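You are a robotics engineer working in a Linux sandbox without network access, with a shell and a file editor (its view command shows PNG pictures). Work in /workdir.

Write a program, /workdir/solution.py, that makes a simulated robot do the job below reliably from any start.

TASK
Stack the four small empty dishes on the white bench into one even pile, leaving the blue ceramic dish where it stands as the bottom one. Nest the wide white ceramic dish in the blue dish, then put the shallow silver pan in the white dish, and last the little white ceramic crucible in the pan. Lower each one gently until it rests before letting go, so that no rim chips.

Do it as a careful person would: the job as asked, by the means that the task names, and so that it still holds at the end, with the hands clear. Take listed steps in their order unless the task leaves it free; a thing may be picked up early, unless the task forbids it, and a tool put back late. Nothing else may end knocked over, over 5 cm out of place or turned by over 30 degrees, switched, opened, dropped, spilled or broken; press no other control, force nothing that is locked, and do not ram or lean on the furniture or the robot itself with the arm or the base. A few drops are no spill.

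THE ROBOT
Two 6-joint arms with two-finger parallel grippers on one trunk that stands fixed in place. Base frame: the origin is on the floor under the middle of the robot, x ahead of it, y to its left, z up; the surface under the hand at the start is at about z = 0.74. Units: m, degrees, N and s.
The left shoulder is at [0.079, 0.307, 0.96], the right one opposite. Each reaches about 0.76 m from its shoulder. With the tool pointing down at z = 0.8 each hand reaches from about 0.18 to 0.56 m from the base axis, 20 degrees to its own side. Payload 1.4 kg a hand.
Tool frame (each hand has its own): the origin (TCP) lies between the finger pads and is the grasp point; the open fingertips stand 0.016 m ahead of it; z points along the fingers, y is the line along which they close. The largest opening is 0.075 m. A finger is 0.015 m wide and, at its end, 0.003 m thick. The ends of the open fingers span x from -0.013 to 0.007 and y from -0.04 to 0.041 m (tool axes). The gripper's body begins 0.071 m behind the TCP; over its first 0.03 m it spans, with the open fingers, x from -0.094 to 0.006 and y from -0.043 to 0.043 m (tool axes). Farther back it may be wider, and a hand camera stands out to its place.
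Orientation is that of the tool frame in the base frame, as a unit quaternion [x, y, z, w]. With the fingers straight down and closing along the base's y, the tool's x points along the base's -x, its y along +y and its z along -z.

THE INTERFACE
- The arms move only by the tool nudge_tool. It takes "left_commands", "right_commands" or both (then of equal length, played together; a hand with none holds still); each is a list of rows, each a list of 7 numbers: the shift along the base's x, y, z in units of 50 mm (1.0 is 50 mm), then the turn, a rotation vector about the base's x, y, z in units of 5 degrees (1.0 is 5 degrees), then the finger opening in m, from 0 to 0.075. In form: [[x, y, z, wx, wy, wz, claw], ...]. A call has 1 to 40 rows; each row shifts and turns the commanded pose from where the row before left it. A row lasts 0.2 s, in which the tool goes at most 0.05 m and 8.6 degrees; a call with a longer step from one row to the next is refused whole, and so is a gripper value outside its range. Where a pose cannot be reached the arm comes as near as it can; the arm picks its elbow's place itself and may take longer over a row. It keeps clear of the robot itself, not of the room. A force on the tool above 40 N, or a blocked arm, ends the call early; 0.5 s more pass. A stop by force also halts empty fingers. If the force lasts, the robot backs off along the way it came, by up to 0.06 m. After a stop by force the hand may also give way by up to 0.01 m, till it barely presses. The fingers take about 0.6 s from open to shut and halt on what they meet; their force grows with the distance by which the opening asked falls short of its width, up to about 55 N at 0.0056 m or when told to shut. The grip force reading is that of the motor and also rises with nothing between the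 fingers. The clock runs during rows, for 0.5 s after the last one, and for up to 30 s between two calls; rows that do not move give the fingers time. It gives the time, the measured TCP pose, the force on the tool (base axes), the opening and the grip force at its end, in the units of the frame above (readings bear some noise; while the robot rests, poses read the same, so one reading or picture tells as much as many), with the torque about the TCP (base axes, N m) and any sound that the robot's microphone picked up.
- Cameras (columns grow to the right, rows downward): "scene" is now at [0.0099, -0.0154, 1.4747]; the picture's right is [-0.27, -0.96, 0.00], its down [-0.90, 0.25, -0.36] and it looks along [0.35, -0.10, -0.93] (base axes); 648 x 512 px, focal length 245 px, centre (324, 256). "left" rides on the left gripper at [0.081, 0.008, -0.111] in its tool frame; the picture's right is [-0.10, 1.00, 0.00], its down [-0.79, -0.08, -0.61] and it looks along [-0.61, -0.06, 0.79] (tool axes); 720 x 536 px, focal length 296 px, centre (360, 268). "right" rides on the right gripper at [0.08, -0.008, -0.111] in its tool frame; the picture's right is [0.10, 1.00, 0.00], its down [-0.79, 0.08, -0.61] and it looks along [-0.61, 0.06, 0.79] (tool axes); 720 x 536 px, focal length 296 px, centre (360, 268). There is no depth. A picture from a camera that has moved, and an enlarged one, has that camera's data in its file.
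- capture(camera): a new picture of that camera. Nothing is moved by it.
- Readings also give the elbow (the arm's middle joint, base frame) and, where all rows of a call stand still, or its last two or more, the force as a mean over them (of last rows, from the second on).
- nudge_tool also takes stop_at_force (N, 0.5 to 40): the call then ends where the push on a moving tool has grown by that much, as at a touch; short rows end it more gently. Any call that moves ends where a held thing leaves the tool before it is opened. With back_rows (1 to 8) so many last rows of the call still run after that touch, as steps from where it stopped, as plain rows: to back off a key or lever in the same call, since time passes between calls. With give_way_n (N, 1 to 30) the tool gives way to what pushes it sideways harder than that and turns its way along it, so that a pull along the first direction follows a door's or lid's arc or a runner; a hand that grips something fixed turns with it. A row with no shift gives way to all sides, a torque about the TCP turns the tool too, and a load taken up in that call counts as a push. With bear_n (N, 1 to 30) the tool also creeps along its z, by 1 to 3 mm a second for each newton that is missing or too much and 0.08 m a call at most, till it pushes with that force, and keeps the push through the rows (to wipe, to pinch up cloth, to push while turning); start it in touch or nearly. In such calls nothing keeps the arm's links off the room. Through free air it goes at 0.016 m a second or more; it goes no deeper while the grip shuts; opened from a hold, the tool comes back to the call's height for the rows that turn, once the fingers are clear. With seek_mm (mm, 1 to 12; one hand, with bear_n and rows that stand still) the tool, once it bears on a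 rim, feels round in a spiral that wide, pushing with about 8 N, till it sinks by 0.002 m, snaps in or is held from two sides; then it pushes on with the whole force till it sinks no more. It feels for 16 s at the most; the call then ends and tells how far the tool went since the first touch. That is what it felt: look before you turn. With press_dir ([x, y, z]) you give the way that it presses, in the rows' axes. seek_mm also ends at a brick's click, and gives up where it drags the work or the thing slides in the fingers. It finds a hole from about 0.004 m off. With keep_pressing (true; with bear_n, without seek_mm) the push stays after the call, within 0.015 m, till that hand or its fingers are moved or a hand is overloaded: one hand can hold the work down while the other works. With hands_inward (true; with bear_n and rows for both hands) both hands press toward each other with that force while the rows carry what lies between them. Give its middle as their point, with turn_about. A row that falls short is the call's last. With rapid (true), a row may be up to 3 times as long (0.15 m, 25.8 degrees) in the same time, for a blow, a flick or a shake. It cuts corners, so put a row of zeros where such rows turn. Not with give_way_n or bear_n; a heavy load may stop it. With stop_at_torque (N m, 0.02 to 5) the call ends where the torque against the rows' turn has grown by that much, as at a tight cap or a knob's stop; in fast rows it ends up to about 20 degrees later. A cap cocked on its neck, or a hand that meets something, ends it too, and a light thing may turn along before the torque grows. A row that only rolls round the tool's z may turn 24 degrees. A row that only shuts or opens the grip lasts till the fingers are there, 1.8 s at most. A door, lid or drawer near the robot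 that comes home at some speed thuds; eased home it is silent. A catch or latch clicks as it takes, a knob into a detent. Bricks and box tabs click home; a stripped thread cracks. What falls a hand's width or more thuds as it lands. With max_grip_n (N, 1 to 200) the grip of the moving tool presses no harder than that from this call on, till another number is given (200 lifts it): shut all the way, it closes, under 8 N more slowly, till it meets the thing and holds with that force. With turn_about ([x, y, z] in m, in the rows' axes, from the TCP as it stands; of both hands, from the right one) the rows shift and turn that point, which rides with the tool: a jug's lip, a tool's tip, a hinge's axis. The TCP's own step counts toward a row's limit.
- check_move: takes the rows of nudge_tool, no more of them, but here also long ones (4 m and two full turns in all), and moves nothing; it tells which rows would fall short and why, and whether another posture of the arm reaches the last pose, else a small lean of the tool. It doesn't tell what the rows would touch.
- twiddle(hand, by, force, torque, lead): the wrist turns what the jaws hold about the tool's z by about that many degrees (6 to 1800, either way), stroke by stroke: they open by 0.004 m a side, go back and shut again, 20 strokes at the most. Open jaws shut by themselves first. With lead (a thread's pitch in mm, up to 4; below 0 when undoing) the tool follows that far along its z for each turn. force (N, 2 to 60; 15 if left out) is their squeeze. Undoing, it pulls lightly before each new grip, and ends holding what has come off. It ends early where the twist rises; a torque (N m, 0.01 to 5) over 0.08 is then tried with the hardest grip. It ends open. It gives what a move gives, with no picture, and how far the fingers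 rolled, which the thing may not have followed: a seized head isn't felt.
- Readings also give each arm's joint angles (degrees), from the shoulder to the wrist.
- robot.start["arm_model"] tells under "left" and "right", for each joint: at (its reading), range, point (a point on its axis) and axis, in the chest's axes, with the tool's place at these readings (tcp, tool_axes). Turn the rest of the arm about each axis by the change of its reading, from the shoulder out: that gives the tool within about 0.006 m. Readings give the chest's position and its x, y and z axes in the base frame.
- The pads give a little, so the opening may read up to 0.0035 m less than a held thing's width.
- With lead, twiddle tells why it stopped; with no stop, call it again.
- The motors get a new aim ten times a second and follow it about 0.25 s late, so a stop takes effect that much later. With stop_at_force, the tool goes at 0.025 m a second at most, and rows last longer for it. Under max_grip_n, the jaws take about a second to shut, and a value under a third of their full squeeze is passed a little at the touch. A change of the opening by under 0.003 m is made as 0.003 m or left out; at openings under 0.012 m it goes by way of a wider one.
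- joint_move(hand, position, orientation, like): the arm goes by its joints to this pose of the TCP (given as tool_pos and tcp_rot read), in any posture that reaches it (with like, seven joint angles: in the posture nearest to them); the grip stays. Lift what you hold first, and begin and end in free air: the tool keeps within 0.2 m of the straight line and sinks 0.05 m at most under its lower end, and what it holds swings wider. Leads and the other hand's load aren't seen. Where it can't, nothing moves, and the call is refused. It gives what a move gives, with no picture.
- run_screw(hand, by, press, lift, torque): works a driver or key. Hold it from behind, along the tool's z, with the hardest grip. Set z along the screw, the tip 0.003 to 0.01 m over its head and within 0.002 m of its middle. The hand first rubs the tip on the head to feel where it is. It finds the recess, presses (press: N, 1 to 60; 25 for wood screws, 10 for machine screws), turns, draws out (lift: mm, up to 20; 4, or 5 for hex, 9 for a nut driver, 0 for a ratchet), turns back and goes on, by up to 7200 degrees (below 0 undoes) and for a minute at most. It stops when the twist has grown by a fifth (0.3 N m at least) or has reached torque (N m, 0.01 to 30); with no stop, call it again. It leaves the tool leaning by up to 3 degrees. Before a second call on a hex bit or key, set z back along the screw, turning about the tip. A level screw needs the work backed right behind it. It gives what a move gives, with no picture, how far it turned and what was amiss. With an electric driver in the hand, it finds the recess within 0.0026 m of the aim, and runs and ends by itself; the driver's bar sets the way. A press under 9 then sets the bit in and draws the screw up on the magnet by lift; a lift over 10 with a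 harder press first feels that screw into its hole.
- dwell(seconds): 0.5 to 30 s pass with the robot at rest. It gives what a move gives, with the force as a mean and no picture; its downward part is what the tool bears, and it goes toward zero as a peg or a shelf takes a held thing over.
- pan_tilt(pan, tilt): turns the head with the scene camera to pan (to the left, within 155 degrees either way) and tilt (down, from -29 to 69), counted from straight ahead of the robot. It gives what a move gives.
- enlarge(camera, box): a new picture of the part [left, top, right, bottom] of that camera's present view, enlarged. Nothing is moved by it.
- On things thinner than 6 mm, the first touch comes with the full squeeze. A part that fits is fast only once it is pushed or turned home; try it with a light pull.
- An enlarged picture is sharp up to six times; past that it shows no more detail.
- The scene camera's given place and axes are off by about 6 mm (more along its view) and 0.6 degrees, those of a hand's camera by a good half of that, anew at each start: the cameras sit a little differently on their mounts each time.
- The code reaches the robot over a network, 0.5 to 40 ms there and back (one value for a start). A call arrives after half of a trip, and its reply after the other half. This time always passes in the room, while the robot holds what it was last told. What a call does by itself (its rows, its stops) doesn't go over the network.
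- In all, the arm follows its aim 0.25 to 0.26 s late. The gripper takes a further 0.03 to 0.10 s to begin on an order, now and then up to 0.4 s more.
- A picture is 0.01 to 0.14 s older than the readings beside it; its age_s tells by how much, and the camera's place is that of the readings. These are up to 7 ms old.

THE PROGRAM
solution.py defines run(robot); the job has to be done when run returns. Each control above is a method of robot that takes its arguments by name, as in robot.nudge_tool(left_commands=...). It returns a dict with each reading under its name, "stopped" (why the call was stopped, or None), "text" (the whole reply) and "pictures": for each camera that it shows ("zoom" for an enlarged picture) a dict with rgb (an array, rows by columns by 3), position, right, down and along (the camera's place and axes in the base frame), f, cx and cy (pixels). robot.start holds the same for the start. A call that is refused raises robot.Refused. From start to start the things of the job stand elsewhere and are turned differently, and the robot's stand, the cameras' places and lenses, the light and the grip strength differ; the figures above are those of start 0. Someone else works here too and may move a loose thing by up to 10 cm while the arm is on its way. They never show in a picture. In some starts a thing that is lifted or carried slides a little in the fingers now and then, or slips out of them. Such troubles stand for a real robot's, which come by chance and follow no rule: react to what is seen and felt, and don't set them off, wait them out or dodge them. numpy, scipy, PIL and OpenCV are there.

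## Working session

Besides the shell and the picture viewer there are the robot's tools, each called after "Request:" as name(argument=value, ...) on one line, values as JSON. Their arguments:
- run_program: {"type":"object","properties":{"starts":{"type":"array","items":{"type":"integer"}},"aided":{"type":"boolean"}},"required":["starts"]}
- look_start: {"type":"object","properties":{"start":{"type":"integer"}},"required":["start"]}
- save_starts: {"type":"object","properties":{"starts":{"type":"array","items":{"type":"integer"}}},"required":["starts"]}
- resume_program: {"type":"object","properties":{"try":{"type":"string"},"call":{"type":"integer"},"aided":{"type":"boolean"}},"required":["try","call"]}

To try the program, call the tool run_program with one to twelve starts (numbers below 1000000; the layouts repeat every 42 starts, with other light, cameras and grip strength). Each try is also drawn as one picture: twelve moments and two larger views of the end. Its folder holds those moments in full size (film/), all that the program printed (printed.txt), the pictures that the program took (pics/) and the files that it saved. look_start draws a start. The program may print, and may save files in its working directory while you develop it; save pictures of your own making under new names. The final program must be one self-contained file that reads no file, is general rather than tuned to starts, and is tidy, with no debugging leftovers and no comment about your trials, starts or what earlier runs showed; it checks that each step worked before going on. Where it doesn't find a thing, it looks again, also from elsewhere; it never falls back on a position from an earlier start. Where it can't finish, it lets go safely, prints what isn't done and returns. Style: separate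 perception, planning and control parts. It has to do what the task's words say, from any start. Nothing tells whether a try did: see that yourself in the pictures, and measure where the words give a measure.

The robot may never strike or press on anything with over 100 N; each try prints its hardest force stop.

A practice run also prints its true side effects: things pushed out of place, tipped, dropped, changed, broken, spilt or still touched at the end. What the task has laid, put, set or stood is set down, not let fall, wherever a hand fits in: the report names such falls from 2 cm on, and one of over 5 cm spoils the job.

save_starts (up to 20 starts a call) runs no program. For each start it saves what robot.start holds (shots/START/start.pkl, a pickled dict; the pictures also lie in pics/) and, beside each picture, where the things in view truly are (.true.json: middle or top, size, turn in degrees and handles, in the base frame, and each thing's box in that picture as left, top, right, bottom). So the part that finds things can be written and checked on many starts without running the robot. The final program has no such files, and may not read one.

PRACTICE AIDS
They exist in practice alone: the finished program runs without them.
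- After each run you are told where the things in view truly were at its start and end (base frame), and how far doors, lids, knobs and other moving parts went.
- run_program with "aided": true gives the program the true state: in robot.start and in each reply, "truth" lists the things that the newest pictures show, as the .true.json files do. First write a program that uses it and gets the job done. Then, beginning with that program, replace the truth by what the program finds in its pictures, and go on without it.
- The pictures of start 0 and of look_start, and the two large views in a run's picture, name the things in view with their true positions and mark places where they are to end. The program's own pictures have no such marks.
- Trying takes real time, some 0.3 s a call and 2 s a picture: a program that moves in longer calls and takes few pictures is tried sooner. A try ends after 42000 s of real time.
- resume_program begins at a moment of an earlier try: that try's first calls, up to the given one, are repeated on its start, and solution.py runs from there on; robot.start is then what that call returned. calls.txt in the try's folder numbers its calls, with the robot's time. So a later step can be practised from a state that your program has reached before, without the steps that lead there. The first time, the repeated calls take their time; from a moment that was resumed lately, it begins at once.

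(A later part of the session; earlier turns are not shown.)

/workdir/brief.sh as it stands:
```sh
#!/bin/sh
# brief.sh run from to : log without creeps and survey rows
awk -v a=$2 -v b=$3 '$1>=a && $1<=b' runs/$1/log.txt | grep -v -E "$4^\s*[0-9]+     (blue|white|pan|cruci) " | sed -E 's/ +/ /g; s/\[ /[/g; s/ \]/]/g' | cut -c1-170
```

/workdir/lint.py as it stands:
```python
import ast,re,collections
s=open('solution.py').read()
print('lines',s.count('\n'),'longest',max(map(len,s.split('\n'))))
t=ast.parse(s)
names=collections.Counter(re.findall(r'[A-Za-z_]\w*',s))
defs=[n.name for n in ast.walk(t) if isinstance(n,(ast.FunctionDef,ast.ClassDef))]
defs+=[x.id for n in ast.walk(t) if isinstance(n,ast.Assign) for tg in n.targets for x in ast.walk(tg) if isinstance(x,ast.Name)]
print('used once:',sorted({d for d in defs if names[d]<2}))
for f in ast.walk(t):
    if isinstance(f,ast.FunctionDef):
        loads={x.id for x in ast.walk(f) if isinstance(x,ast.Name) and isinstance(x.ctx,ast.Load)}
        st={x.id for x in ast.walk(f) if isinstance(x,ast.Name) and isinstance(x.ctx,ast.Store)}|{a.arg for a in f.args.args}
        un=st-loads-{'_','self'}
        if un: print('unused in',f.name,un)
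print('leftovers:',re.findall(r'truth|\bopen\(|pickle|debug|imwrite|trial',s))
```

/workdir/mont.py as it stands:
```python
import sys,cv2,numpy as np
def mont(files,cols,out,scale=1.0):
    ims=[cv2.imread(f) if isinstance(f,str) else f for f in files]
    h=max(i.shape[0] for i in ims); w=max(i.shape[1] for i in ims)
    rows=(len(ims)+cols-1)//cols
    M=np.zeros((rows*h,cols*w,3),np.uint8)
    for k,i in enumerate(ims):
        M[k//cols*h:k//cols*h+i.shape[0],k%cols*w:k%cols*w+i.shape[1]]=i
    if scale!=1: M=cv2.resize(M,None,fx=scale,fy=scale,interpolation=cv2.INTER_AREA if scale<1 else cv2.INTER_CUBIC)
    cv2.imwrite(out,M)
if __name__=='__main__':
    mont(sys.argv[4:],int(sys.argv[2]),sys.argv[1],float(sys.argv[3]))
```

View /workdir/v/m.png

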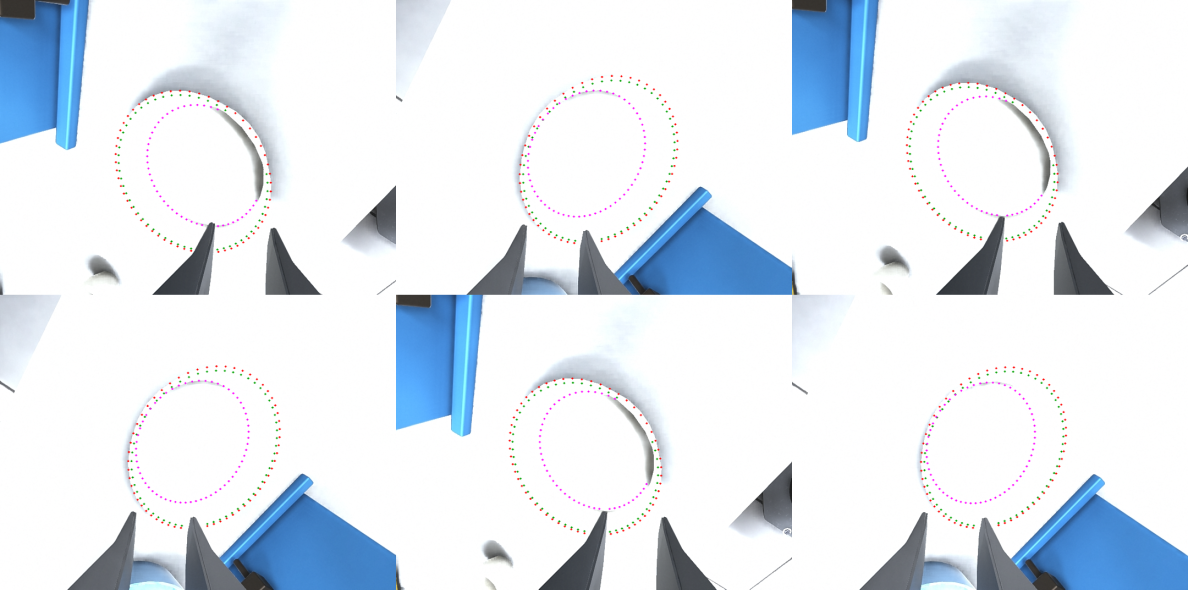

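Request:
run_program(starts=[1033,63,41], aided=true)

```text
start 1033: the program ran to its end; ended at 412 s after 241 calls; force stops 0; side effects: none; picture: runs/048_start1033/film.png
truly, at the start (base frame, m): etching dish middle [0.578, 0.058, 0.755], turned -162.0 degrees; rinsing dish middle [0.605, -0.171, 0.76], turned 131.0 degrees; weighing pan middle [0.539, -0.35, 0.748], turned -27.0 degrees; crucible middle [0.604, 0.189, 0.76], turned -72.0 degrees; lower grip lever middle [0.692, -0.181, 0.872], turned to 0.0 degrees (shut 0.0, open 55.0); upper grip lever middle [0.692, -0.378, 0.922], turned to 0.0 degrees (shut 0.0, open 55.0); upper left grip jaw middle [0.738, -0.264, 0.995], slid to 0.0 (shut 0.0, open 0.003); upper right grip jaw middle [0.738, -0.295, 0.995], slid to 0.0 (shut 0.0, open 0.003); lower left grip jaw middle [0.738, -0.264, 0.859], slid to 0.0 (shut 0.0, open 0.003)
truly, at the end (base frame, m): etching dish middle [0.604, -0.171, 0.782], turned 167.0 degrees; rinsing dish middle [0.604, -0.171, 0.76], turned 131.0 degrees; weighing pan middle [0.605, -0.171, 0.778], turned -24.0 degrees; crucible middle [0.603, -0.17, 0.795], turned -68.0 degrees
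truly, parts that move: lower grip lever turns from 0 (shut) to 55 (open) degrees: 0 at the start, 0 to 0 on the way, 0 at the end; upper grip lever turns from 0 (shut) to 55 (open) degrees: 0 at the start, 0 to 0 on the way, 0 at the end; upper left grip jaw slides from 0 (shut) to 3 (open) mm: 0 at the start, 0 to 0 on the way, 0 at the end; upper right grip jaw slides from 0 (shut) to 3 (open) mm: 0 at the start, 0 to 0 on the way, 0 at the end; lower left grip jaw slides from 0 (shut) to 3 (open) mm: 0 at the start, 0 to 0 on the way, 0 at the end; belt tension lever turns from 0 (shut) to 40 (open) degrees: -0 at the start, -0 to -0 on the way, -0 at the end; sanding disc turns from 0 (shut) to 360 (open) degrees: 0 at the start, 0 to 0 on the way, 0 at the end; belt sander power switch turns from 0 (shut) to 24 (open) degrees: -0 at the start, -0 to -0 on the way, -0 at the end
  7 PLAN white dish left 0.72 [ 0. 15.] [-12. -24.] RELAY [548.  -8. 770.]
135 PLAN crucible left 0.90 [-28.   0.] [0. 0.] RELAY [500.  -8. 780.]
171 Looking again: the crucible is not where it was.
181 Looking again: a pose is out of reach of the right arm.
241 The four dishes are in one even pile.
241 END off [ 0  0 17] [1 0 5] [-1  1 35]

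start 63: the program ran to its end; ended at 350 s after 188 calls; force stops 0; side effects: none; picture: runs/048_start63/film.png
truly, at the start (base frame, m): etching dish middle [0.494, 0.019, 0.755], turned 123.0 degrees; rinsing dish middle [0.469, -0.165, 0.76], turned -33.0 degrees; weighing pan middle [0.472, -0.324, 0.748], turned 133.0 degrees; crucible middle [0.473, 0.18, 0.76], turned -20.0 degrees; lower grip lever middle [0.592, -0.281, 0.872], turned to 0.0 degrees (shut 0.0, open 55.0); upper left grip jaw middle [0.638, -0.364, 0.995], slid to 0.0 (shut 0.0, open 0.003); sanding disc middle [0.635, 0.395, 0.965], turned to 0.0 degrees (shut 0.0, open 360.0); upper right grip jaw middle [0.638, -0.395, 0.995], slid to 0.0 (shut 0.0, open 0.003); upper grip lever middle [0.592, -0.478, 0.922], turned to 0.0 degrees (shut 0.0, open 55.0); belt sander power switch middle [0.67, 0.395, 0.799], turned to -0.0 degrees (shut 0.0, open 24.0); crosshead middle [0.642, -0.385, 1.219], slid to -0.0 (shut 0.0, open 0.28); belt tension lever middle [0.692, 0.205, 0.944], turned to -0.0 degrees (shut 0.0, open 40.0)
truly, at the end (base frame, m): etching dish middle [0.468, -0.167, 0.779], turned 94.0 degrees; rinsing dish middle [0.468, -0.167, 0.76], turned -34.0 degrees; weighing pan middle [0.471, -0.167, 0.775], turned 143.0 degrees; crucible middle [0.467, -0.166, 0.791], turned -69.0 degrees; upper grip lever middle [0.592, -0.478, 0.922], turned to 0.0 degrees (shut 0.0, open 55.0); sanding disc middle [0.635, 0.395, 0.965], turned to 0.0 degrees (shut 0.0, open 360.0); upper right grip jaw middle [0.638, -0.395, 0.995], slid to 0.0 (shut 0.0, open 0.003); lower grip lever middle [0.592, -0.281, 0.872], turned to 0.0 degrees (shut 0.0, open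 55.0); upper left grip jaw middle [0.638, -0.364, 0.995], slid to 0.0 (shut 0.0, open 0.003)
truly, parts that move: lower grip lever turns from 0 (shut) to 55 (open) degrees: 0 at the start, 0 to 0 on the way, 0 at the end; upper left grip jaw slides from 0 (shut) to 3 (open) mm: 0 at the start, 0 to 0 on the way, 0 at the end; sanding disc turns from 0 (shut) to 360 (open) degrees: 0 at the start, 0 to 0 on the way, 0 at the end; upper right grip jaw slides from 0 (shut) to 3 (open) mm: 0 at the start, 0 to 0 on the way, 0 at the end; upper grip lever turns from 0 (shut) to 55 (open) degrees: 0 at the start, 0 to 0 on the way, 0 at the end; belt sander power switch turns from 0 (shut) to 24 (open) degrees: -0 at the start, -0 to -0 on the way, -0 at the end; crosshead slides from 0 (shut) to 280 (open) mm: -0 at the start, -0 to -0 on the way, -0 at the end; belt tension lever turns from 0 (shut) to 40 (open) degrees: -0 at the start, -0 to -0 on the way, -0 at the end
188 The four dishes are in one even pile.
188 END off [ 0  0 14] [3 0 2] [-1  1 31]

start 41: the program ran to its end; ended at 288 s after 190 calls; force stops 0; side effects: none; picture: runs/048_start41/film.png
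truly, at the start (base frame, m): etching dish middle [0.518, -0.019, 0.755], turned 82.0 degrees; rinsing dish middle [0.46, -0.21, 0.76], turned -161.0 degrees; weighing pan middle [0.44, -0.365, 0.748], turned -128.0 degrees; crucible middle [0.527, 0.133, 0.76], turned 59.0 degrees; upper grip lever middle [0.642, -0.428, 0.922], turned to 0.0 degrees (shut 0.0, open 55.0); lower grip lever middle [0.642, -0.231, 0.872], turned to 0.0 degrees (shut 0.0, open 55.0); upper left grip jaw middle [0.688, -0.314, 0.995], slid to 0.0 (shut 0.0, open 0.003); upper right grip jaw middle [0.688, -0.345, 0.995], slid to 0.0 (shut 0.0, open 0.003); lower left grip jaw middle [0.688, -0.314, 0.859], slid to 0.0 (shut 0.0, open 0.003); lower right grip jaw middle [0.688, -0.345, 0.859], slid to 0.0 (shut 0.0, open 0.003); sanding disc middle [0.685, 0.445, 0.965], turned to 0.0 degrees (shut 0.0, open 360.0); crosshead middle [0.692, -0.335, 1.219], slid to -0.0 (shut 0.0, open 0.28)
truly, at the end (base frame, m): etching dish middle [0.461, -0.209, 0.778], turned 68.0 degrees; rinsing dish middle [0.461, -0.209, 0.76], turned -161.0 degrees; weighing pan middle [0.463, -0.208, 0.775], turned -111.0 degrees; crucible middle [0.46, -0.211, 0.791], turned 49.0 degrees; upper grip lever middle [0.642, -0.428, 0.922], turned to 0.0 degrees (shut 0.0, open 55.0)
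truly, parts that move: upper grip lever turns from 0 (shut) to 55 (open) degrees: 0 at the start, 0 to 0 on the way, 0 at the end; lower grip lever turns from 0 (shut) to 55 (open) degrees: 0 at the start, 0 to 0 on the way, 0 at the end; upper left grip jaw slides from 0 (shut) to 3 (open) mm: 0 at the start, 0 to 0 on the way, 0 at the end; upper right grip jaw slides from 0 (shut) to 3 (open) mm: 0 at the start, 0 to 0 on the way, 0 at the end; lower left grip jaw slides from 0 (shut) to 3 (open) mm: 0 at the start, 0 to 0 on the way, 0 at the end; lower right grip jaw slides from 0 (shut) to 3 (open) mm: 0 at the start, 0 to 0 on the way, 0 at the end; sanding disc turns from 0 (shut) to 360 (open) degrees: 0 at the start, 0 to 0 on the way, 0 at the end; crosshead slides from 0 (shut) to 280 (open) mm: -0 at the start, -0 to -0 on the way, -0 at the end
 56 Looking again: the pan is not where it was.
114 PLAN crucible left 0.90 [-28.   0.] [0. 0.] RELAY [452.  -8. 780.]
190 The four dishes are in one even pile.
190 END off [ 0  0 13] [2 1 2] [-1 -2 31]
```

```bash
cd /workdir && ./brief.sh 048_start1033 166 236 'creep|travel|follow|' | grep -v -E 'fit (white|pan) ' | cut -c1-140 | head -48; P=runs/048_start1033; F=$(ls $P/f1[7-9]*_cru.jpg $P/f20*_cru.jpg | grep -v -E 'f(177|187|188)' | head -9); echo $F | sed "s#$P/##g"; python3 mont.py v/m.png 3 0.5 $F
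```

```text
166 fit cruci 0.42 [581.1 -193.6 815.6] moved [-29. -19.4 3.1] tilt [-0.1 1.] T[502. -3. 760.] foot 0.74 tilt 0
166 SURVEY pile 3
166 PLAN crucible right 0.60 [-38. 0.] [0. 0.] 
169 srch cruci 0.56 [527. -0.8 762.7] moved [21.2 4.2 -17.3] tilt [10.9 2.5] T[502. -3. 760.] foot 0.74 tilt 0
171 fit cruci 0.28 [540.5 -7.9 766.6] moved [-0.3 -10.3 -13.4] tilt [-1.2 -0.8] T[502. -3. 760.] foot 0.74 tilt 0
171 Looking again: the crucible is not where it was.
178 fit cruci 0.44 [593.3 -199.1 800.7] moved [-16.1 -24.8 -11.8] tilt [-0.1 0.7] T[502. -3. 760.] foot 0.74 tilt 0
178 SURVEY pile 3
178 PLAN crucible right 0.42 [-28. 0.] [0. 24.] 
181 srch cruci 0.60 [529.9 -0.8 752.5] moved [25. 4.3 -27.5] tilt [9.8 2.4] T[502. -3. 760.] foot 0.74 tilt 0
181 Looking again: a pose is out of reach of the right arm.
188 fit cruci 0.41 [588.7 -197.5 804.6] moved [-21. -23.3 -7.9] tilt [0.3 0.8] T[502. -3. 760.] foot 0.74 tilt 0
188 SURVEY pile 3
188 PLAN crucible right 0.33 [-38. 0.] [0. 0.] 
191 srch cruci 0.54 [513.3 -1.7 772.4] moved [7.9 3.3 -7.6] tilt [5.6 1.9] T[502. -3. 760.] foot 0.74 tilt 0
195 fit cruci 0.70 [506.4 -3. 782.7] moved [-13.4 -3.5 2.7] tilt [-5.6 -0.6] T[502. -3. 760.] foot 0.74 tilt 0
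198 fit cruci 0.68 [503. -0.4 780.8] moved [-1.3 2.8 0.8] tilt [-0.3 0.3] T[502. -3. 760.] foot 0.74 tilt 0
200 fit cruci 0.61 [503.2 -2.9 779.6] moved [0.3 -2.7 -0.4] tilt [-1. -0.2] T[502. -3. 760.] foot 0.74 tilt 0
201 fingers (0.0, 7) 0.0379 15.5
203 fit cruci 0.60 [480.5 0.9 805.] moved [-1.2 5.6 1.4] tilt [0.1 6.2] T[481. -4. 784.] foot 0.762 tilt 4
203 fit cruci 0.60 [480.6 0.9 805.] moved [-1.2 5.6 1.3] tilt [0. 6.2] T[481. -4. 784.] foot 0.762 tilt 4
205 fit cruci 0.80 [610.7 -172.1 862.6] moved [1.1 -1.3 0.3] tilt [2.5 -1.3] T[609. -171. 843.] foot 0.822 tilt 2
205 fit cruci 0.80 [610.8 -172. 862.5] moved [1.1 -1.3 0.3] tilt [2.4 -1.2] T[609. -171. 843.] foot 0.822 tilt 2
205 srch white 0.59 [604.3 -171.3 795.3] moved [-5.2 3.3 -0.2] tilt [0.4 0.7] T[604. -171. 782.] foot 0.765 tilt 1
205 held [-6.4 0.4 -5.1] [-39.7 4.9] level [2.1 0.9 -0.1] rel [6. -1.5 67.2] true [5. 0. 66.]
207 fit cruci 0.79 [604.2 -171.1 856.] moved [0.1 -0.2 -0.1] tilt [-0.7 -0.1] T[604. -174. 836.] foot 0.815 tilt 2
207 held [-6.4 0.4 -5.1] [-39.7 4.9] level [2. 1. -0.1] rel [-0.5 -2.2 59.7] true [0. -3. 59.]
211 fit cruci 0.79 [602.5 -167.2 842.5] moved [-0.4 -0.4 -0.] tilt [-0.3 -0.6] T[603. -169. 824.] foot 0.803 tilt 2
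211 held [-6.4 0.4 -5.1] [-39.7 4.9] level [2. 1. -0.1] rel [-1.4 1.5 48.] true [-1. 2. 47.]
213 fit cruci 0.81 [604.1 -168.3 843.8] moved [-0.5 -0.3 0.] tilt [-0.8 0.4] T[604. -170. 824.] foot 0.803 tilt 2
213 held [-6.4 0.4 -5.1] [-39.7 4.9] level [2.1 1.3 -0.1] rel [0.7 0.8 48.1] true [0. 1. 47.]
215 fit cruci 0.76 [603.6 -170.5 825.5] moved [-0.4 -0.5 0.2] tilt [0.1 -0.4] T[603. -170. 806.] foot 0.785 tilt 2
215 held [-6.4 0.4 -5.1] [-39.7 4.9] level [2. 0.8 -0.1] rel [-1.7 1.4 30.4] true [-1. 1. 29.]
222 fit cruci 0.78 [607.2 -170. 814.9] moved [-0.5 -0.5 0.2] tilt [-0.4 -0.1] T[608. -172. 795.] foot 0.774 tilt 2
222 held [-6.4 0.4 -5.1] [-39.7 4.9] level [1.9 0.9 -0.1] rel [2.3 -0.1 18.8] true [4. -1. 18.]
226 fit cruci 0.75 [603.6 -169.2 825.9] moved [-0.1 -0.5 0.2] tilt [0.9 -0.4] T[603. -171. 806.] foot 0.785 tilt 1
226 held [-6.4 0.4 -5.1] [-39.7 4.9] level [2. 1. -0.1] rel [-1.4 -0.1 29.5] true [-1. 0. 29.]
232 fit cruci 0.80 [605.7 -168.7 813.4] moved [2.2 -0.1 -0.2] tilt [0.6 -0.5] T[603. -171. 795.] foot 0.774 tilt 1
232 held [-6.4 0.4 -5.1] [-39.7 4.9] level [2. 0.9 -0.1] rel [-1.8 0.4 18.7] true [-1. 0. 18.]
232 RELEASE crucible T[603. -171. 795.] foot 0.774 tilt 1
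234 fingers (0.0539, 5) 0.0539 0.1
f171_cru.jpg f178_cru.jpg f181_cru.jpg f191_cru.jpg f195_cru.jpg f198_cru.jpg f200_cru.jpg f203_cru.jpg f205_cru.jpg
```

View /workdir/v/m.png

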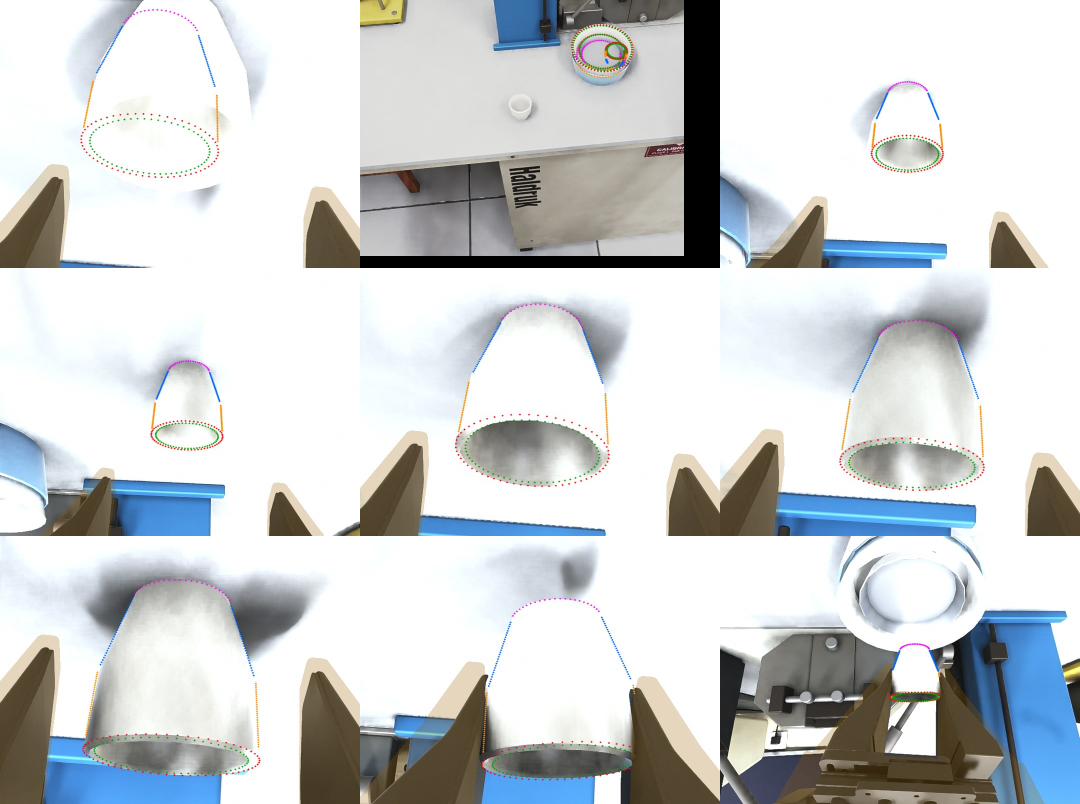

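```bash
cd /workdir && cat build.sh && ./build.sh final && python3 lint.py; wc -l solution.py; cp solution.py good_v5.py; rm -rf src_v5; cp -r src src_v5; diff good_v4.py good_v5.py
```

```text
#!/bin/sh
cd /workdir; cat src/a_head.py src/b_perc.py src/c_survey.py src/d_plan.py src/e_ctl.py > main.py
if [ "$1" = final ]; then cp main.py solution.py; else cat main.py debug.py > solution.py; fi
python3 -c "import ast;ast.parse(open('/workdir/solution.py').read())"
lines 1572 longest 120
used once: []
leftovers: []
1572 solution.py
272a273
>         self.glare = cv2.erode(np.float32(self.rgb.min(2) > 248), np.ones((3, 3), np.uint8))
378c379,382
<     """For each of the four ways: how much of the outline lies on edges of the picture, and how much is in sight."""
---
>     """For each of the four ways: how much of the outline lies on edges of the picture, and how much is in sight.
> 
>     Where glare has turned the picture white, a missing edge tells little.
>     """
386c390,391
<         shown += edge.weight * np.bincount(facing_ways(normals), seen, 4)
---
>         telling = 1 - 0.75 * view.sample(view.glare, near).min(0)[:, 0]
>         shown += edge.weight * np.bincount(facing_ways(normals), seen * telling, 4)
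```

```bash
cd /workdir && sed -n 1,520p solution.py
```

```text
"""Stack the four dishes: white dish in the blue one, then the pan, then the crucible.

Perception fits models of the dishes to the edges in a picture. The head camera
finds them; the hand cameras measure them against the fingertips, because the
read pose of a hand is off by more than a rim grip allows. Planning picks the
hand and the side to grip from. Control moves the soft arms and checks each step.
Lengths are in metres and angles in radians.
"""
from contextlib import suppress
from dataclasses import dataclass, replace
from functools import cache

import cv2
import numpy as np
from scipy import ndimage
from scipy.spatial.transform import Rotation

BENCH = 0.74
UP = np.array([0.0, 0.0, 1.0])


class Trouble(Exception):
    """A step did not work; the job looks again and goes on from what it sees."""


class Unseen(Trouble):
    """The survey does not show a dish."""


class Dropped(Trouble):
    """A dish has left the fingers."""


class Blocked(Trouble):
    """The hand has run into something."""


FAILURES = (Trouble, ValueError)  # a fit that has nothing to go on ends in a ValueError


# ------------------------------------------------------------------ geometry

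def unit(vector):
    return np.asarray(vector, float) / np.linalg.norm(vector)


def heading(azimuth):
    return np.array([np.cos(azimuth), np.sin(azimuth), 0.0])


def turn_by(vector):
    """The rotation matrix of a rotation vector."""
    angle = np.linalg.norm(vector)
    if angle < 1e-12:
        return np.eye(3)
    x, y, z = vector / angle
    cross = np.array([[0, -z, y], [z, 0, -x], [-y, x, 0]])
    return np.eye(3) + np.sin(angle) * cross + (1 - np.cos(angle)) * cross @ cross


def turn_vector(matrix):
    return Rotation.from_matrix(matrix).as_rotvec()


def angle_between(a, b):
    return np.arctan2(np.linalg.norm(np.cross(a, b)), a @ b)


def turn_onto(a, b):
    """The shortest rotation that takes direction a to direction b."""
    axis = np.cross(a, b)
    return turn_by(axis / max(np.linalg.norm(axis), 1e-12) * angle_between(a, b))


def across(axis):
    """Two unit vectors at right angles to the axis and to each other."""
    first = unit(np.cross([0.0, 1.0, 0.0] if abs(axis[1]) < 0.9 else [1.0, 0.0, 0.0], axis))
    return first, np.cross(axis, first)


def spokes(axis, count):
    first, second = across(axis)
    angles = np.arange(count) * 2 * np.pi / count
    return np.cos(angles)[:, None] * first + np.sin(angles)[:, None] * second


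def apart(a, b):
    """The level distance between two points."""
    return np.linalg.norm((a - b)[..., :2], axis=-1)


@dataclass(frozen=True, eq=False)
class Block:
    """A box in the room that the hand has to stay out of."""
    low: np.ndarray
    high: np.ndarray

    def distance(self, points):
        gaps = np.maximum(self.low - points, points - self.high)
        return np.linalg.norm(np.maximum(gaps, 0), axis=-1) + np.minimum(gaps.max(-1), 0)


# ------------------------------------------------------ the dishes and the hand

GREY = (1 / 3, 1 / 3, 1 / 3)
DARK = (-1 / 3, -1 / 3, -1 / 3)
WARM = (0.6, 0.4, 0.0)


@dataclass(frozen=True)
class Edge:
    """A circle on a dish that shows as an edge, or the side outline from there down to a second circle.

    The inner side of a 'rim' edge is brighter in the tint; other edges may step either way.
    """
    part: str
    radius: float
    depth: float
    weight: float
    tint: tuple = GREY
    down_to: tuple = None


@dataclass(frozen=True)
class Shape:
    name: str
    radius: float
    height: float
    wall: float
    foot: float
    edges: tuple
    shade: tuple             # the range of its brightness, as a share of the bench's
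    seat: float = 0.0        # height of its rim over the rim of the dish that it nests in
    askew: float = 0.0       # from this tilt on it does not sit evenly
    flare: float = 0.0       # lean of the wall where it is pinched; 0 if it is gripped whole
    grip_depth: float = 0.0  # how far below the rim the fingertips go
    open_to: float = 0.0     # finger opening on the way in
    let_go_by: float = 0.0   # by how much the fingers open to let it go
    aside: float = 0.0       # how far off centre it is set down, to leave room for the outer finger
    squeeze: float = 200.0   # limit of the grip force in newtons
    load: float = 0.0        # weight in newtons
    sure: float = 0.42       # the least score of a fit that is believed


BLUE = Shape('blue dish', 0.0598, 0.040, 0.0021, 0.0500, (
    Edge('rim', 0.0598, 0, 1.0, (-0.3, 0.3, 0.7)), Edge('rim', 0.0577, 0, 0.6, (-0.7, -0.3, 0.0)),
    Edge('floor', 0.0488, 0.037, 0.4), Edge('foot', 0.0503, 0.0385, 0.4)), (0.6, 1.4))
WHITE = Shape('white dish', 0.0598, 0.030, 0.0023, 0.0520, (
    Edge('rim', 0.0598, 0, 1.0, WARM), Edge('rim', 0.0575, 0, 0.5, DARK),
    Edge('floor', 0.0488, 0.027, 0.4), Edge('foot', 0.0526, 0.0275, 0.3)), (0.6, 1.5),
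    seat=0.0155, askew=np.radians(4), flare=np.radians(15), grip_depth=0.010, open_to=0.028,
    let_go_by=0.014, load=2.0)
PAN = Shape('pan', 0.0447, 0.0135, 0.0011, 0.0387, (
    Edge('rim', 0.0447, 0, 1.0), Edge('rim', 0.0436, 0, 1.0, DARK),
    Edge('floor', 0.0385, 0.012, 0.7), Edge('foot', 0.0387, 0.0125, 0.2)), (0.35, 1.1),
    seat=-0.0115, askew=np.radians(6), flare=np.radians(19), grip_depth=0.007, open_to=0.021,
    let_go_by=0.0035, aside=0.003, load=0.1)
CRUCIBLE = Shape('crucible', 0.0209, 0.040, 0.0027, 0.0127, (
    Edge('lip', 0.0208, 0, 1.0, WARM), Edge('rim', 0.0182, 0, 1.0, DARK),
    Edge('foot', 0.0126, 0.040, 0.8), Edge('side', 0.0205, 0.003, 0.2, down_to=(0.0194, 0.019)),
    Edge('side', 0.0191, 0.020, 0.25, down_to=(0.0128, 0.039))), (0.7, 1.4),
    seat=0.0285, askew=np.radians(12), grip_depth=0.026, open_to=0.064,
    let_go_by=0.016, squeeze=20.0, load=0.3, sure=0.48)
PILE = (BLUE, WHITE, PAN, CRUCIBLE)
NEST = replace(WHITE, name='white dish in the blue one', height=BLUE.height + WHITE.seat, foot=BLUE.foot, edges=(
    *WHITE.edges[:2], Edge('foot', 0.0598, 0.0155, 0.4), Edge('foot', 0.0503, 0.054, 0.3)))

TIP = np.array([0.0068, 0.0, 0.015])  # the corner of a fingertip that the hand camera sees, tool axes
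TIP_MID = np.array([-0.003, 0.0, 0.015])  # the middle of the fingertips
TIP_GAP = 0.003                       # by so much these corners stand wider than the opening
FINGER = ((0.017, 0.0, 0.008, 0.003), (-0.012, -0.022, 0.008, 0.009),
          (-0.067, -0.06, 0.010, 0.023))  # cross-sections: z, from x, to x, thickness


def gripper_parts(opening):
    """The corners of the convex parts of the fingers and the palm, in tool axes."""
    parts = [[(x, side * (opening / 2 + y), z) for z, x0, x1, thick in FINGER[k:k + 2]
              for x in (x0, x1) for y in (0, thick)] for k in (0, 1) for side in (-1, 1)]
    parts.append([(x, y, z) for x in (-0.094, 0.008) for y in (-0.05, 0.05) for z in (-0.067, -0.09)])
    return np.array(parts)


def hand_points(opening):
    """Points that fill the room taken by the hand, its wrist and its camera, in tool axes."""
    sections = [[(x, y, z) for x in np.linspace(back, 0.008, 5) for y in np.linspace(-half, half, 7)]
                for z, back, half in ((0.017, -0.013, opening / 2 + 0.004), (-0.071, -0.094, 0.055),
                                      (-0.1, -0.094, 0.05), (-0.12, -0.08, 0.04), (-0.2, -0.08, 0.04))]
    camera = np.array([0.086, 0.0, -0.119]) + 0.032 * np.r_[np.eye(3), -np.eye(3)]
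    return np.r_[np.linspace(sections[:-1], sections[1:], 6).reshape(-1, 3), camera]


@dataclass(frozen=True, eq=False)
class Dish:
    """A dish somewhere: the middle of its rim, its upward axis and how well a picture bears it out."""
    shape: Shape
    centre: np.ndarray
    axis: np.ndarray
    score: float = 0.0

    def sure(self):
        return self.score > self.shape.sure

    def likely(self):
        """Whether the fit is good enough, given that the dish was expected there."""
        return self.score > self.shape.sure - 0.1

    def moved(self, shift):
        return replace(self, centre=self.centre + shift)

    def seen_from(self, place, turn):
        return replace(self, centre=(self.centre - place) @ turn, axis=self.axis @ turn)

    def carried_by(self, place, turn):
        return replace(self, centre=place + turn @ self.centre, axis=turn @ self.axis)

    def seat_for(self, shape):
        return Dish(shape, self.centre + shape.seat * self.axis, self.axis)

    def tilt(self):
        return angle_between(self.axis, UP)

    def leans(self):
        return self.tilt() > np.radians(8)

    def sole(self):
        return self.centre - self.shape.height * self.axis

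    def tipped(self, turn):
        """The dish turned about the middle of its sole."""
        return replace(self, centre=self.sole() + self.shape.height * turn @ self.axis, axis=turn @ self.axis)

    def bounds(self, margin):
        ring = spokes(self.axis, 36)
        return np.r_[self.centre + ring * (self.shape.radius + margin),
                     self.sole() + ring * (self.shape.foot + margin)]

    def distance(self, points):
        """How far the points are from the cylinder that holds the dish."""
        out = apart(points, self.centre) - self.shape.radius
        over = points[..., 2] - self.centre[2]
        return np.where((out > 0) & (over > 0), np.hypot(out, over), np.maximum(out, over))

    def hides(self, eye, points, margin=0.001):
        """Which of the points the dish hides from the eye."""
        shape, rays = self.shape, points - eye
        depths = np.linspace(0, shape.height, 8)[:, None]
        sink = -(rays @ self.axis)
        reach = (depths - (self.centre - eye) @ self.axis) / np.where(np.abs(sink) < 1e-9, 1e-9, sink)
        off = np.linalg.norm(eye + reach[..., None] * rays - (self.centre - depths * self.axis)[:, None], axis=-1)
        before = (reach > 0) & (reach < 0.995)
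        within = before & (off < shape.radius + (shape.foot - shape.radius) * depths / shape.height + margin)
        through_mouth = (off[0] < shape.radius - shape.wall - margin) & (within == before).all(0) & ~before[-1]
        return within.any(0) & ~(before[0] & through_mouth)


def standing(shape, point):
    return Dish(shape, np.array([point[0], point[1], BENCH + shape.height]), UP)


# ---------------------------------------------------------------- perception

class View:
    """A picture with its camera."""

    def __init__(self, picture):
        self.rgb = picture['rgb'].astype(np.float32)
        self.eye = np.array(picture['position'], float)
        left, _, right = np.linalg.svd(np.array([picture[key] for key in ('right', 'down', 'along')], float))
        self.axes = left @ right
        self.focal = picture['f']
        self.middle = np.array([picture['cx'], picture['cy']]) - 0.5
        self.blocked = np.zeros(self.rgb.shape[:2], bool)
        self.glare = cv2.erode(np.float32(self.rgb.min(2) > 248), np.ones((3, 3), np.uint8))
        self._slopes = {}

    def to_pixels(self, local):
        return self.middle + self.focal * local[..., :2] / np.maximum(local[..., 2:], 1e-3)

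    def project(self, points):
        return self.to_pixels((points - self.eye) @ self.axes.T)

    def rays(self, pixels):
        flat = (pixels - self.middle) / self.focal
        return np.concatenate([flat, np.ones_like(flat[..., :1])], -1) @ self.axes

    def at_height(self, point, height):
        """The point at this height that lies on the same line of sight."""
        return self.eye + (point - self.eye) * (height - self.eye[2]) / (point[2] - self.eye[2])

    def scale(self, point):
        """Pixels per metre at the point."""
        return self.focal / max((point - self.eye) @ self.axes[2], 0.02)

    def box_around(self, points, pad):
        size = np.array(self.blocked.shape[::-1])
        pixels = self.project(np.asarray(points))
        low = np.clip(pixels.min(0) - pad, 0, size - 40)
        high = np.clip(pixels.max(0) + pad, low + 40, size)
        return [int(value) for value in (*low, *high)]

    def block(self, bodies):
        """Leave out what lies behind these convex bodies, each given by its corners."""
        mask = np.ones(self.blocked.shape, np.uint8)
        for corners in bodies:
            cv2.fillConvexPoly(mask, cv2.convexHull(np.rint(self.project(corners)).astype(np.int32)), 0)
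        self.blocked |= cv2.distanceTransform(mask, cv2.DIST_L2, 3) <= 0.001 * self.scale(bodies[0][0]) + 2

    def shows(self, pixels):
        height, width = self.blocked.shape
        u, v = np.rint(pixels[..., 0]).astype(int), np.rint(pixels[..., 1]).astype(int)
        inside = (u >= 3) & (u < width - 3) & (v >= 3) & (v < height - 3)
        return inside & ~self.blocked[np.clip(v, 0, height - 1), np.clip(u, 0, width - 1)]

    @staticmethod
    def sample(image, pixels):
        flat = pixels.reshape(-1, pixels.shape[-2], 2).astype(np.float32)
        values = cv2.remap(image, flat, None, cv2.INTER_LINEAR, borderMode=cv2.BORDER_REPLICATE)
        return values.reshape(*pixels.shape[:-1], -1)

    def colours(self, points):
        return self.sample(self.rgb, self.project(points))

    def contrast(self, edge, pixels, outward, blur=1.0):
        """The height of the step across the edge at these pixels, in grey levels."""
        key = (edge.tint, round(blur, 1))
        if key not in self._slopes:
            smooth = cv2.GaussianBlur(self.rgb @ np.float32(edge.tint), (0, 0), key[1])
            self._slopes[key] = np.dstack([cv2.Sobel(smooth, -1, 1, 0), cv2.Sobel(smooth, -1, 0, 1)]) * key[1] * 0.31
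        step = -(self.sample(self._slopes[key], pixels) * outward).sum(-1) * self.shows(pixels)
        return step if edge.part == 'rim' else np.abs(step)


def squash(step, knee=6.0):
    return step / (np.abs(step) + knee)


def side_lines(eye, dish, edge, count):
    """Points down both sides of a conical wall where the line of sight grazes it, with the ways out and along."""
    (radius, depth), sight = edge.down_to, eye - dish.centre + edge.depth * dish.axis
    slope, level = (edge.radius - radius) / (depth - edge.depth), sight - (sight @ dish.axis) * dish.axis
    cos = min((edge.radius + slope * sight @ dish.axis) / np.linalg.norm(level), 0.9)
    sides = np.repeat([-1, 1], count // 2)[:, None] * np.cross(dish.axis, unit(level))
    radial = cos * unit(level) + np.sqrt(1 - cos ** 2) * sides
    along = -dish.axis - slope * radial
    down = np.abs(np.linspace(-1, 1, count))[:, None] * (depth - edge.depth)
    return dish.centre - edge.depth * dish.axis + edge.radius * radial + down * along, radial, along


def outline(view, dish, edge, others, count=120):
    """Points along an edge, their pixels, the outward normals in the picture, and which are in plain sight."""
    shape = dish.shape
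    if edge.down_to:
        points, radial, along = side_lines(view.eye, dish, edge, count)
    else:
        radial = spokes(dish.axis, count)
        points, along = dish.centre - edge.depth * dish.axis + edge.radius * radial, np.cross(dish.axis, radial)
    pixels = view.project(points)
    along = view.project(points + 1e-4 * along) - pixels
    normals = along[:, ::-1] * [1, -1] / np.maximum(np.linalg.norm(along, axis=1, keepdims=True), 1e-12)
    normals *= np.sign(((view.project(points + 1e-4 * radial) - pixels) * normals).sum(1))[:, None]
    seen = np.ones(count, bool)
    if edge.part == 'floor':
        seen = ~dish.hides(view.eye, points - 0.002 * radial + 0.001 * dish.axis)
    elif edge.part == 'foot':
        facing = radial - dish.axis * (shape.radius - shape.foot) / shape.height
        sight = view.eye - points
        seen = (facing * sight).sum(1) > 0.1 * np.linalg.norm(sight, axis=1)
    for other in others:
        seen &= ~other.hides(view.eye, points)
    return points, pixels, normals, seen


def facing_ways(normals):
    """Sorts the normals of an outline into four ways: level, upright and the two slants."""
    return np.rint(np.arctan2(normals[:, 1], normals[:, 0]) / np.pi * 4).astype(int) % 4


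def support(view, dish, others=()):
    """For each of the four ways: how much of the outline lies on edges of the picture, and how much is in sight.

    Where glare has turned the picture white, a missing edge tells little.
    """
    met, shown = np.zeros(4), np.zeros(4)
    for edge in dish.shape.edges:
        _, pixels, normals, seen = outline(view, dish, edge, others)
        seen &= view.shows(pixels)
        near = pixels + np.array([-1.0, 0.0, 1.0])[:, None, None] * normals
        step = ndimage.uniform_filter1d(view.contrast(edge, near, normals), 3, axis=1, mode='wrap').max(0)
        met += edge.weight * np.bincount(facing_ways(normals), seen * squash(np.maximum(step, 0)), 4)
        telling = 1 - 0.75 * view.sample(view.glare, near).min(0)[:, 0]
        shown += edge.weight * np.bincount(facing_ways(normals), seen * telling, 4)
    return met, shown


def agreement(view, dish, others=()):
    """From 0 to 1: how much of the dish's visible outline lies on edges of the picture."""
    met, shown = support(view, dish, others)
    return met.sum() / (shown.sum() + 15)


def nearest_edges(view, edge, pixels, normals, spread):
    """For each outline pixel: how far along its normal the best edge lies, and how good that edge is."""
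    shifts = np.linspace(-2.5, 2.5, 25) * spread
    step = view.contrast(edge, pixels + shifts[:, None, None] * normals, normals, 1.0 if spread < 3 else 1.5)
    step = np.maximum(ndimage.uniform_filter1d(step, 3, axis=1, mode='wrap'), 0)
    low, mid, high = step[:-2], step[1:-1], step[2:]
    merit = ((mid > low) & (mid >= high)) * squash(mid, 10.0) * np.exp(-0.25 * (shifts[1:-1, None] / spread) ** 2)
    peak = merit.argmax(0), np.arange(len(pixels))
    fine = 0.5 * (high - low)[peak] / np.maximum((2 * mid - low - high)[peak], 1e-6)
    return shifts[peak[0] + 1] + np.clip(fine, -0.5, 0.5) * (shifts[1] - shifts[0]), merit[peak]


def refine(view, dish, others=(), lean=0.1, drift=0.02):
    """Draw the dish onto the nearest edges; its axis and place are expected to be right within lean and drift."""
    expected = dish
    prior = np.array([drift, drift, drift, lean, lean]) ** -2
    for reach in (0.003, 0.003, 0.002, 0.002, 0.0012, 0.0012, 0.0007, 0.0007, 0.0004, 0.0004):
        spread = max(reach * view.scale(dish.centre), 1.0)
        tips = np.array(across(dish.axis))
        rows, misses, weights = [], [], []
        for edge in dish.shape.edges:
            points, pixels, normals, seen = outline(view, dish, edge, others)
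            miss, merit = nearest_edges(view, edge, pixels, normals, spread)
            moves = [*np.eye(3), *(np.cross(tip, points - dish.centre) for tip in tips)]
            rows.append(np.stack([((view.project(points + 1e-5 * move) - pixels) * normals).sum(1) * 1e5
                                  for move in moves], 1))
            misses.append(miss)
            weights.append(edge.weight * merit * (seen & view.shows(pixels)))
        rows, miss, weight = np.vstack(rows), np.concatenate(misses), np.concatenate(weights)
        pull = prior * np.r_[expected.centre - dish.centre, tips @ np.cross(dish.axis, expected.axis)]
        change = np.zeros(5)
        for _ in range(4):
            trust = 0.3 * weight / (spread ** 2 + ((miss - rows @ change) / 0.6) ** 2)
            change = np.linalg.solve(rows.T @ (trust[:, None] * rows) + np.diag(prior), rows.T @ (trust * miss) + pull)
        dish = replace(dish, centre=dish.centre + change[:3], axis=turn_by(change[3:] @ tips) @ dish.axis)
    return replace(dish, score=agreement(view, dish, others))


def best(fits):
    return max(filter(None, fits), key=lambda dish: dish.score, default=None)


def best_places(view, guess, centres, others=(), keep=6):
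    """The dish at those of a grid of centres where its outline best meets the picture's edges, in all four ways."""
    local = ((centres - view.eye) @ view.axes.T).astype(np.float32)
    blur = float(np.clip(0.0009 * view.scale(guess.centre), 1.0, 3.0))
    votes, weights = np.zeros((4, *centres.shape[:3]), np.float32), np.full(4, 2.0)
    for edge in guess.shape.edges:
        points, _, normals, seen = outline(view, guess, edge, others, 36)
        for point, normal, way in zip(points[seen], normals[seen], facing_ways(normals[seen])):
            pixels = view.to_pixels(local + view.axes @ (point - guess.centre))
            votes[way] += edge.weight * squash(view.contrast(edge, pixels, normal, blur))
            weights[way] += edge.weight
    votes /= weights[:, None, None, None]
    total = (votes.sum(0) + 2 * votes.min(0)) * (np.abs(centres[..., 2] - guess.centre[2]) < 0.02)
    peaks = np.argwhere(total == ndimage.maximum_filter(total, (3, 5, 5)))
    peaks = peaks[np.argsort(-total[tuple(peaks.T)])[:keep]]
    return [replace(guess, centre=centres[tuple(peak)]) for peak in peaks]


def fits_near(view, guess, span, others=(), lean=0.1):
    """Fits of a dish within about span of the guess; the others may hide parts of it."""
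    sight = unit(guess.centre - view.eye)
    first, second = across(sight)
    grid = np.arange(-span, span + 1e-6, 0.0015)
    depths = np.linspace(-span, span, 2 * int(span / 0.005) + 3)
    centres = guess.centre + depths[:, None, None, None] * sight + grid[:, None, None] * first + grid[:, None] * second
    return [refine(view, start, others, lean) for start in (guess, *best_places(view, guess, centres, others))]


def likeliest(fits, guess, span):
    return max(fits, key=lambda dish: dish.score - 0.04 * (np.linalg.norm(dish.centre - guess.centre) / span) ** 2)


def locate(view, guess, span, others=(), lean=0.1):
    return likeliest(fits_near(view, guess, span, others, lean), guess, span)


def search(view, guess, span):
    """Like locate, for a camera that may be turned by some degrees: a weak fit is also tried from tilted guesses.

    However the camera is turned, it stays as high over the plane of the rim; a fit that denies this loses score.
    So does one that is borne out in one way only, since a straight edge can pass for a rim seen from the side.
    """
    def rated(fit):
        doubt = abs((view.eye - fit.centre) @ fit.axis - (view.eye - guess.centre) @ guess.axis)
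        met, shown = support(view, fit)
        weakest = ((met + 3 * fit.score) / (shown + 3)).min()
        return replace(fit, score=min(fit.score, weakest + 0.1) - 5 * max(doubt - 0.025, 0))

    fits = fits_near(view, guess, span)
    if likeliest(map(rated, fits), guess, span).score < guess.shape.sure + 0.06:
        for way in spokes(guess.axis, 4):
            fits += fits_near(view, replace(guess, axis=unit(guess.axis + 0.1 * way)), span)
    return likeliest(map(rated, fits), guess, span)


def askew_fits(view, shape, top):
    """Fits of a dish that lies on this top of the pile or leans against it, at tilts at which its inside shows."""
    steps = np.arange(-0.12, 0.121, 0.002)
    centres = top.centre + np.stack(np.meshgrid([-0.015, 0.015], steps, steps, indexing='ij')[::-1], -1)
    guesses = [Dish(shape, top.centre, np.cos(tilt) * UP + np.sin(tilt) * way) for tilt in np.radians([0, 14, 28, 42])
               for way in spokes(UP, 1 + int(28 * np.sin(tilt)))]
    return [refine(view, start, lean=0.15) for guess in guesses if guess.axis @ unit(view.eye - top.centre) > 0.3
            for start in best_places(view, guess, centres, keep=2)]


def pan_in(view, base):
    """The fit of the pan in the white dish, where it lies flat or leans on the wall."""
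    flat = locate(view, base.seat_for(PAN), 0.012, [base], lean=0.05)
    if flat.score > PAN.sure + 0.12:
        return flat
    guesses = [Dish(PAN, base.centre + 0.014 * way, unit(UP - 0.42 * way)) for way in spokes(UP, 10)]
    leaning = best(locate(view, guess, 0.015, [base], lean=0.15) for guess in guesses)
    return leaning if leaning.score > max(flat.score + 0.05, PAN.sure) else flat


def follow(view, dish):
    """The fit of a standing dish that was measured a moment ago, of which only an arc may show."""
    fit = refine(view, dish, lean=0.01, drift=0.0015)
```

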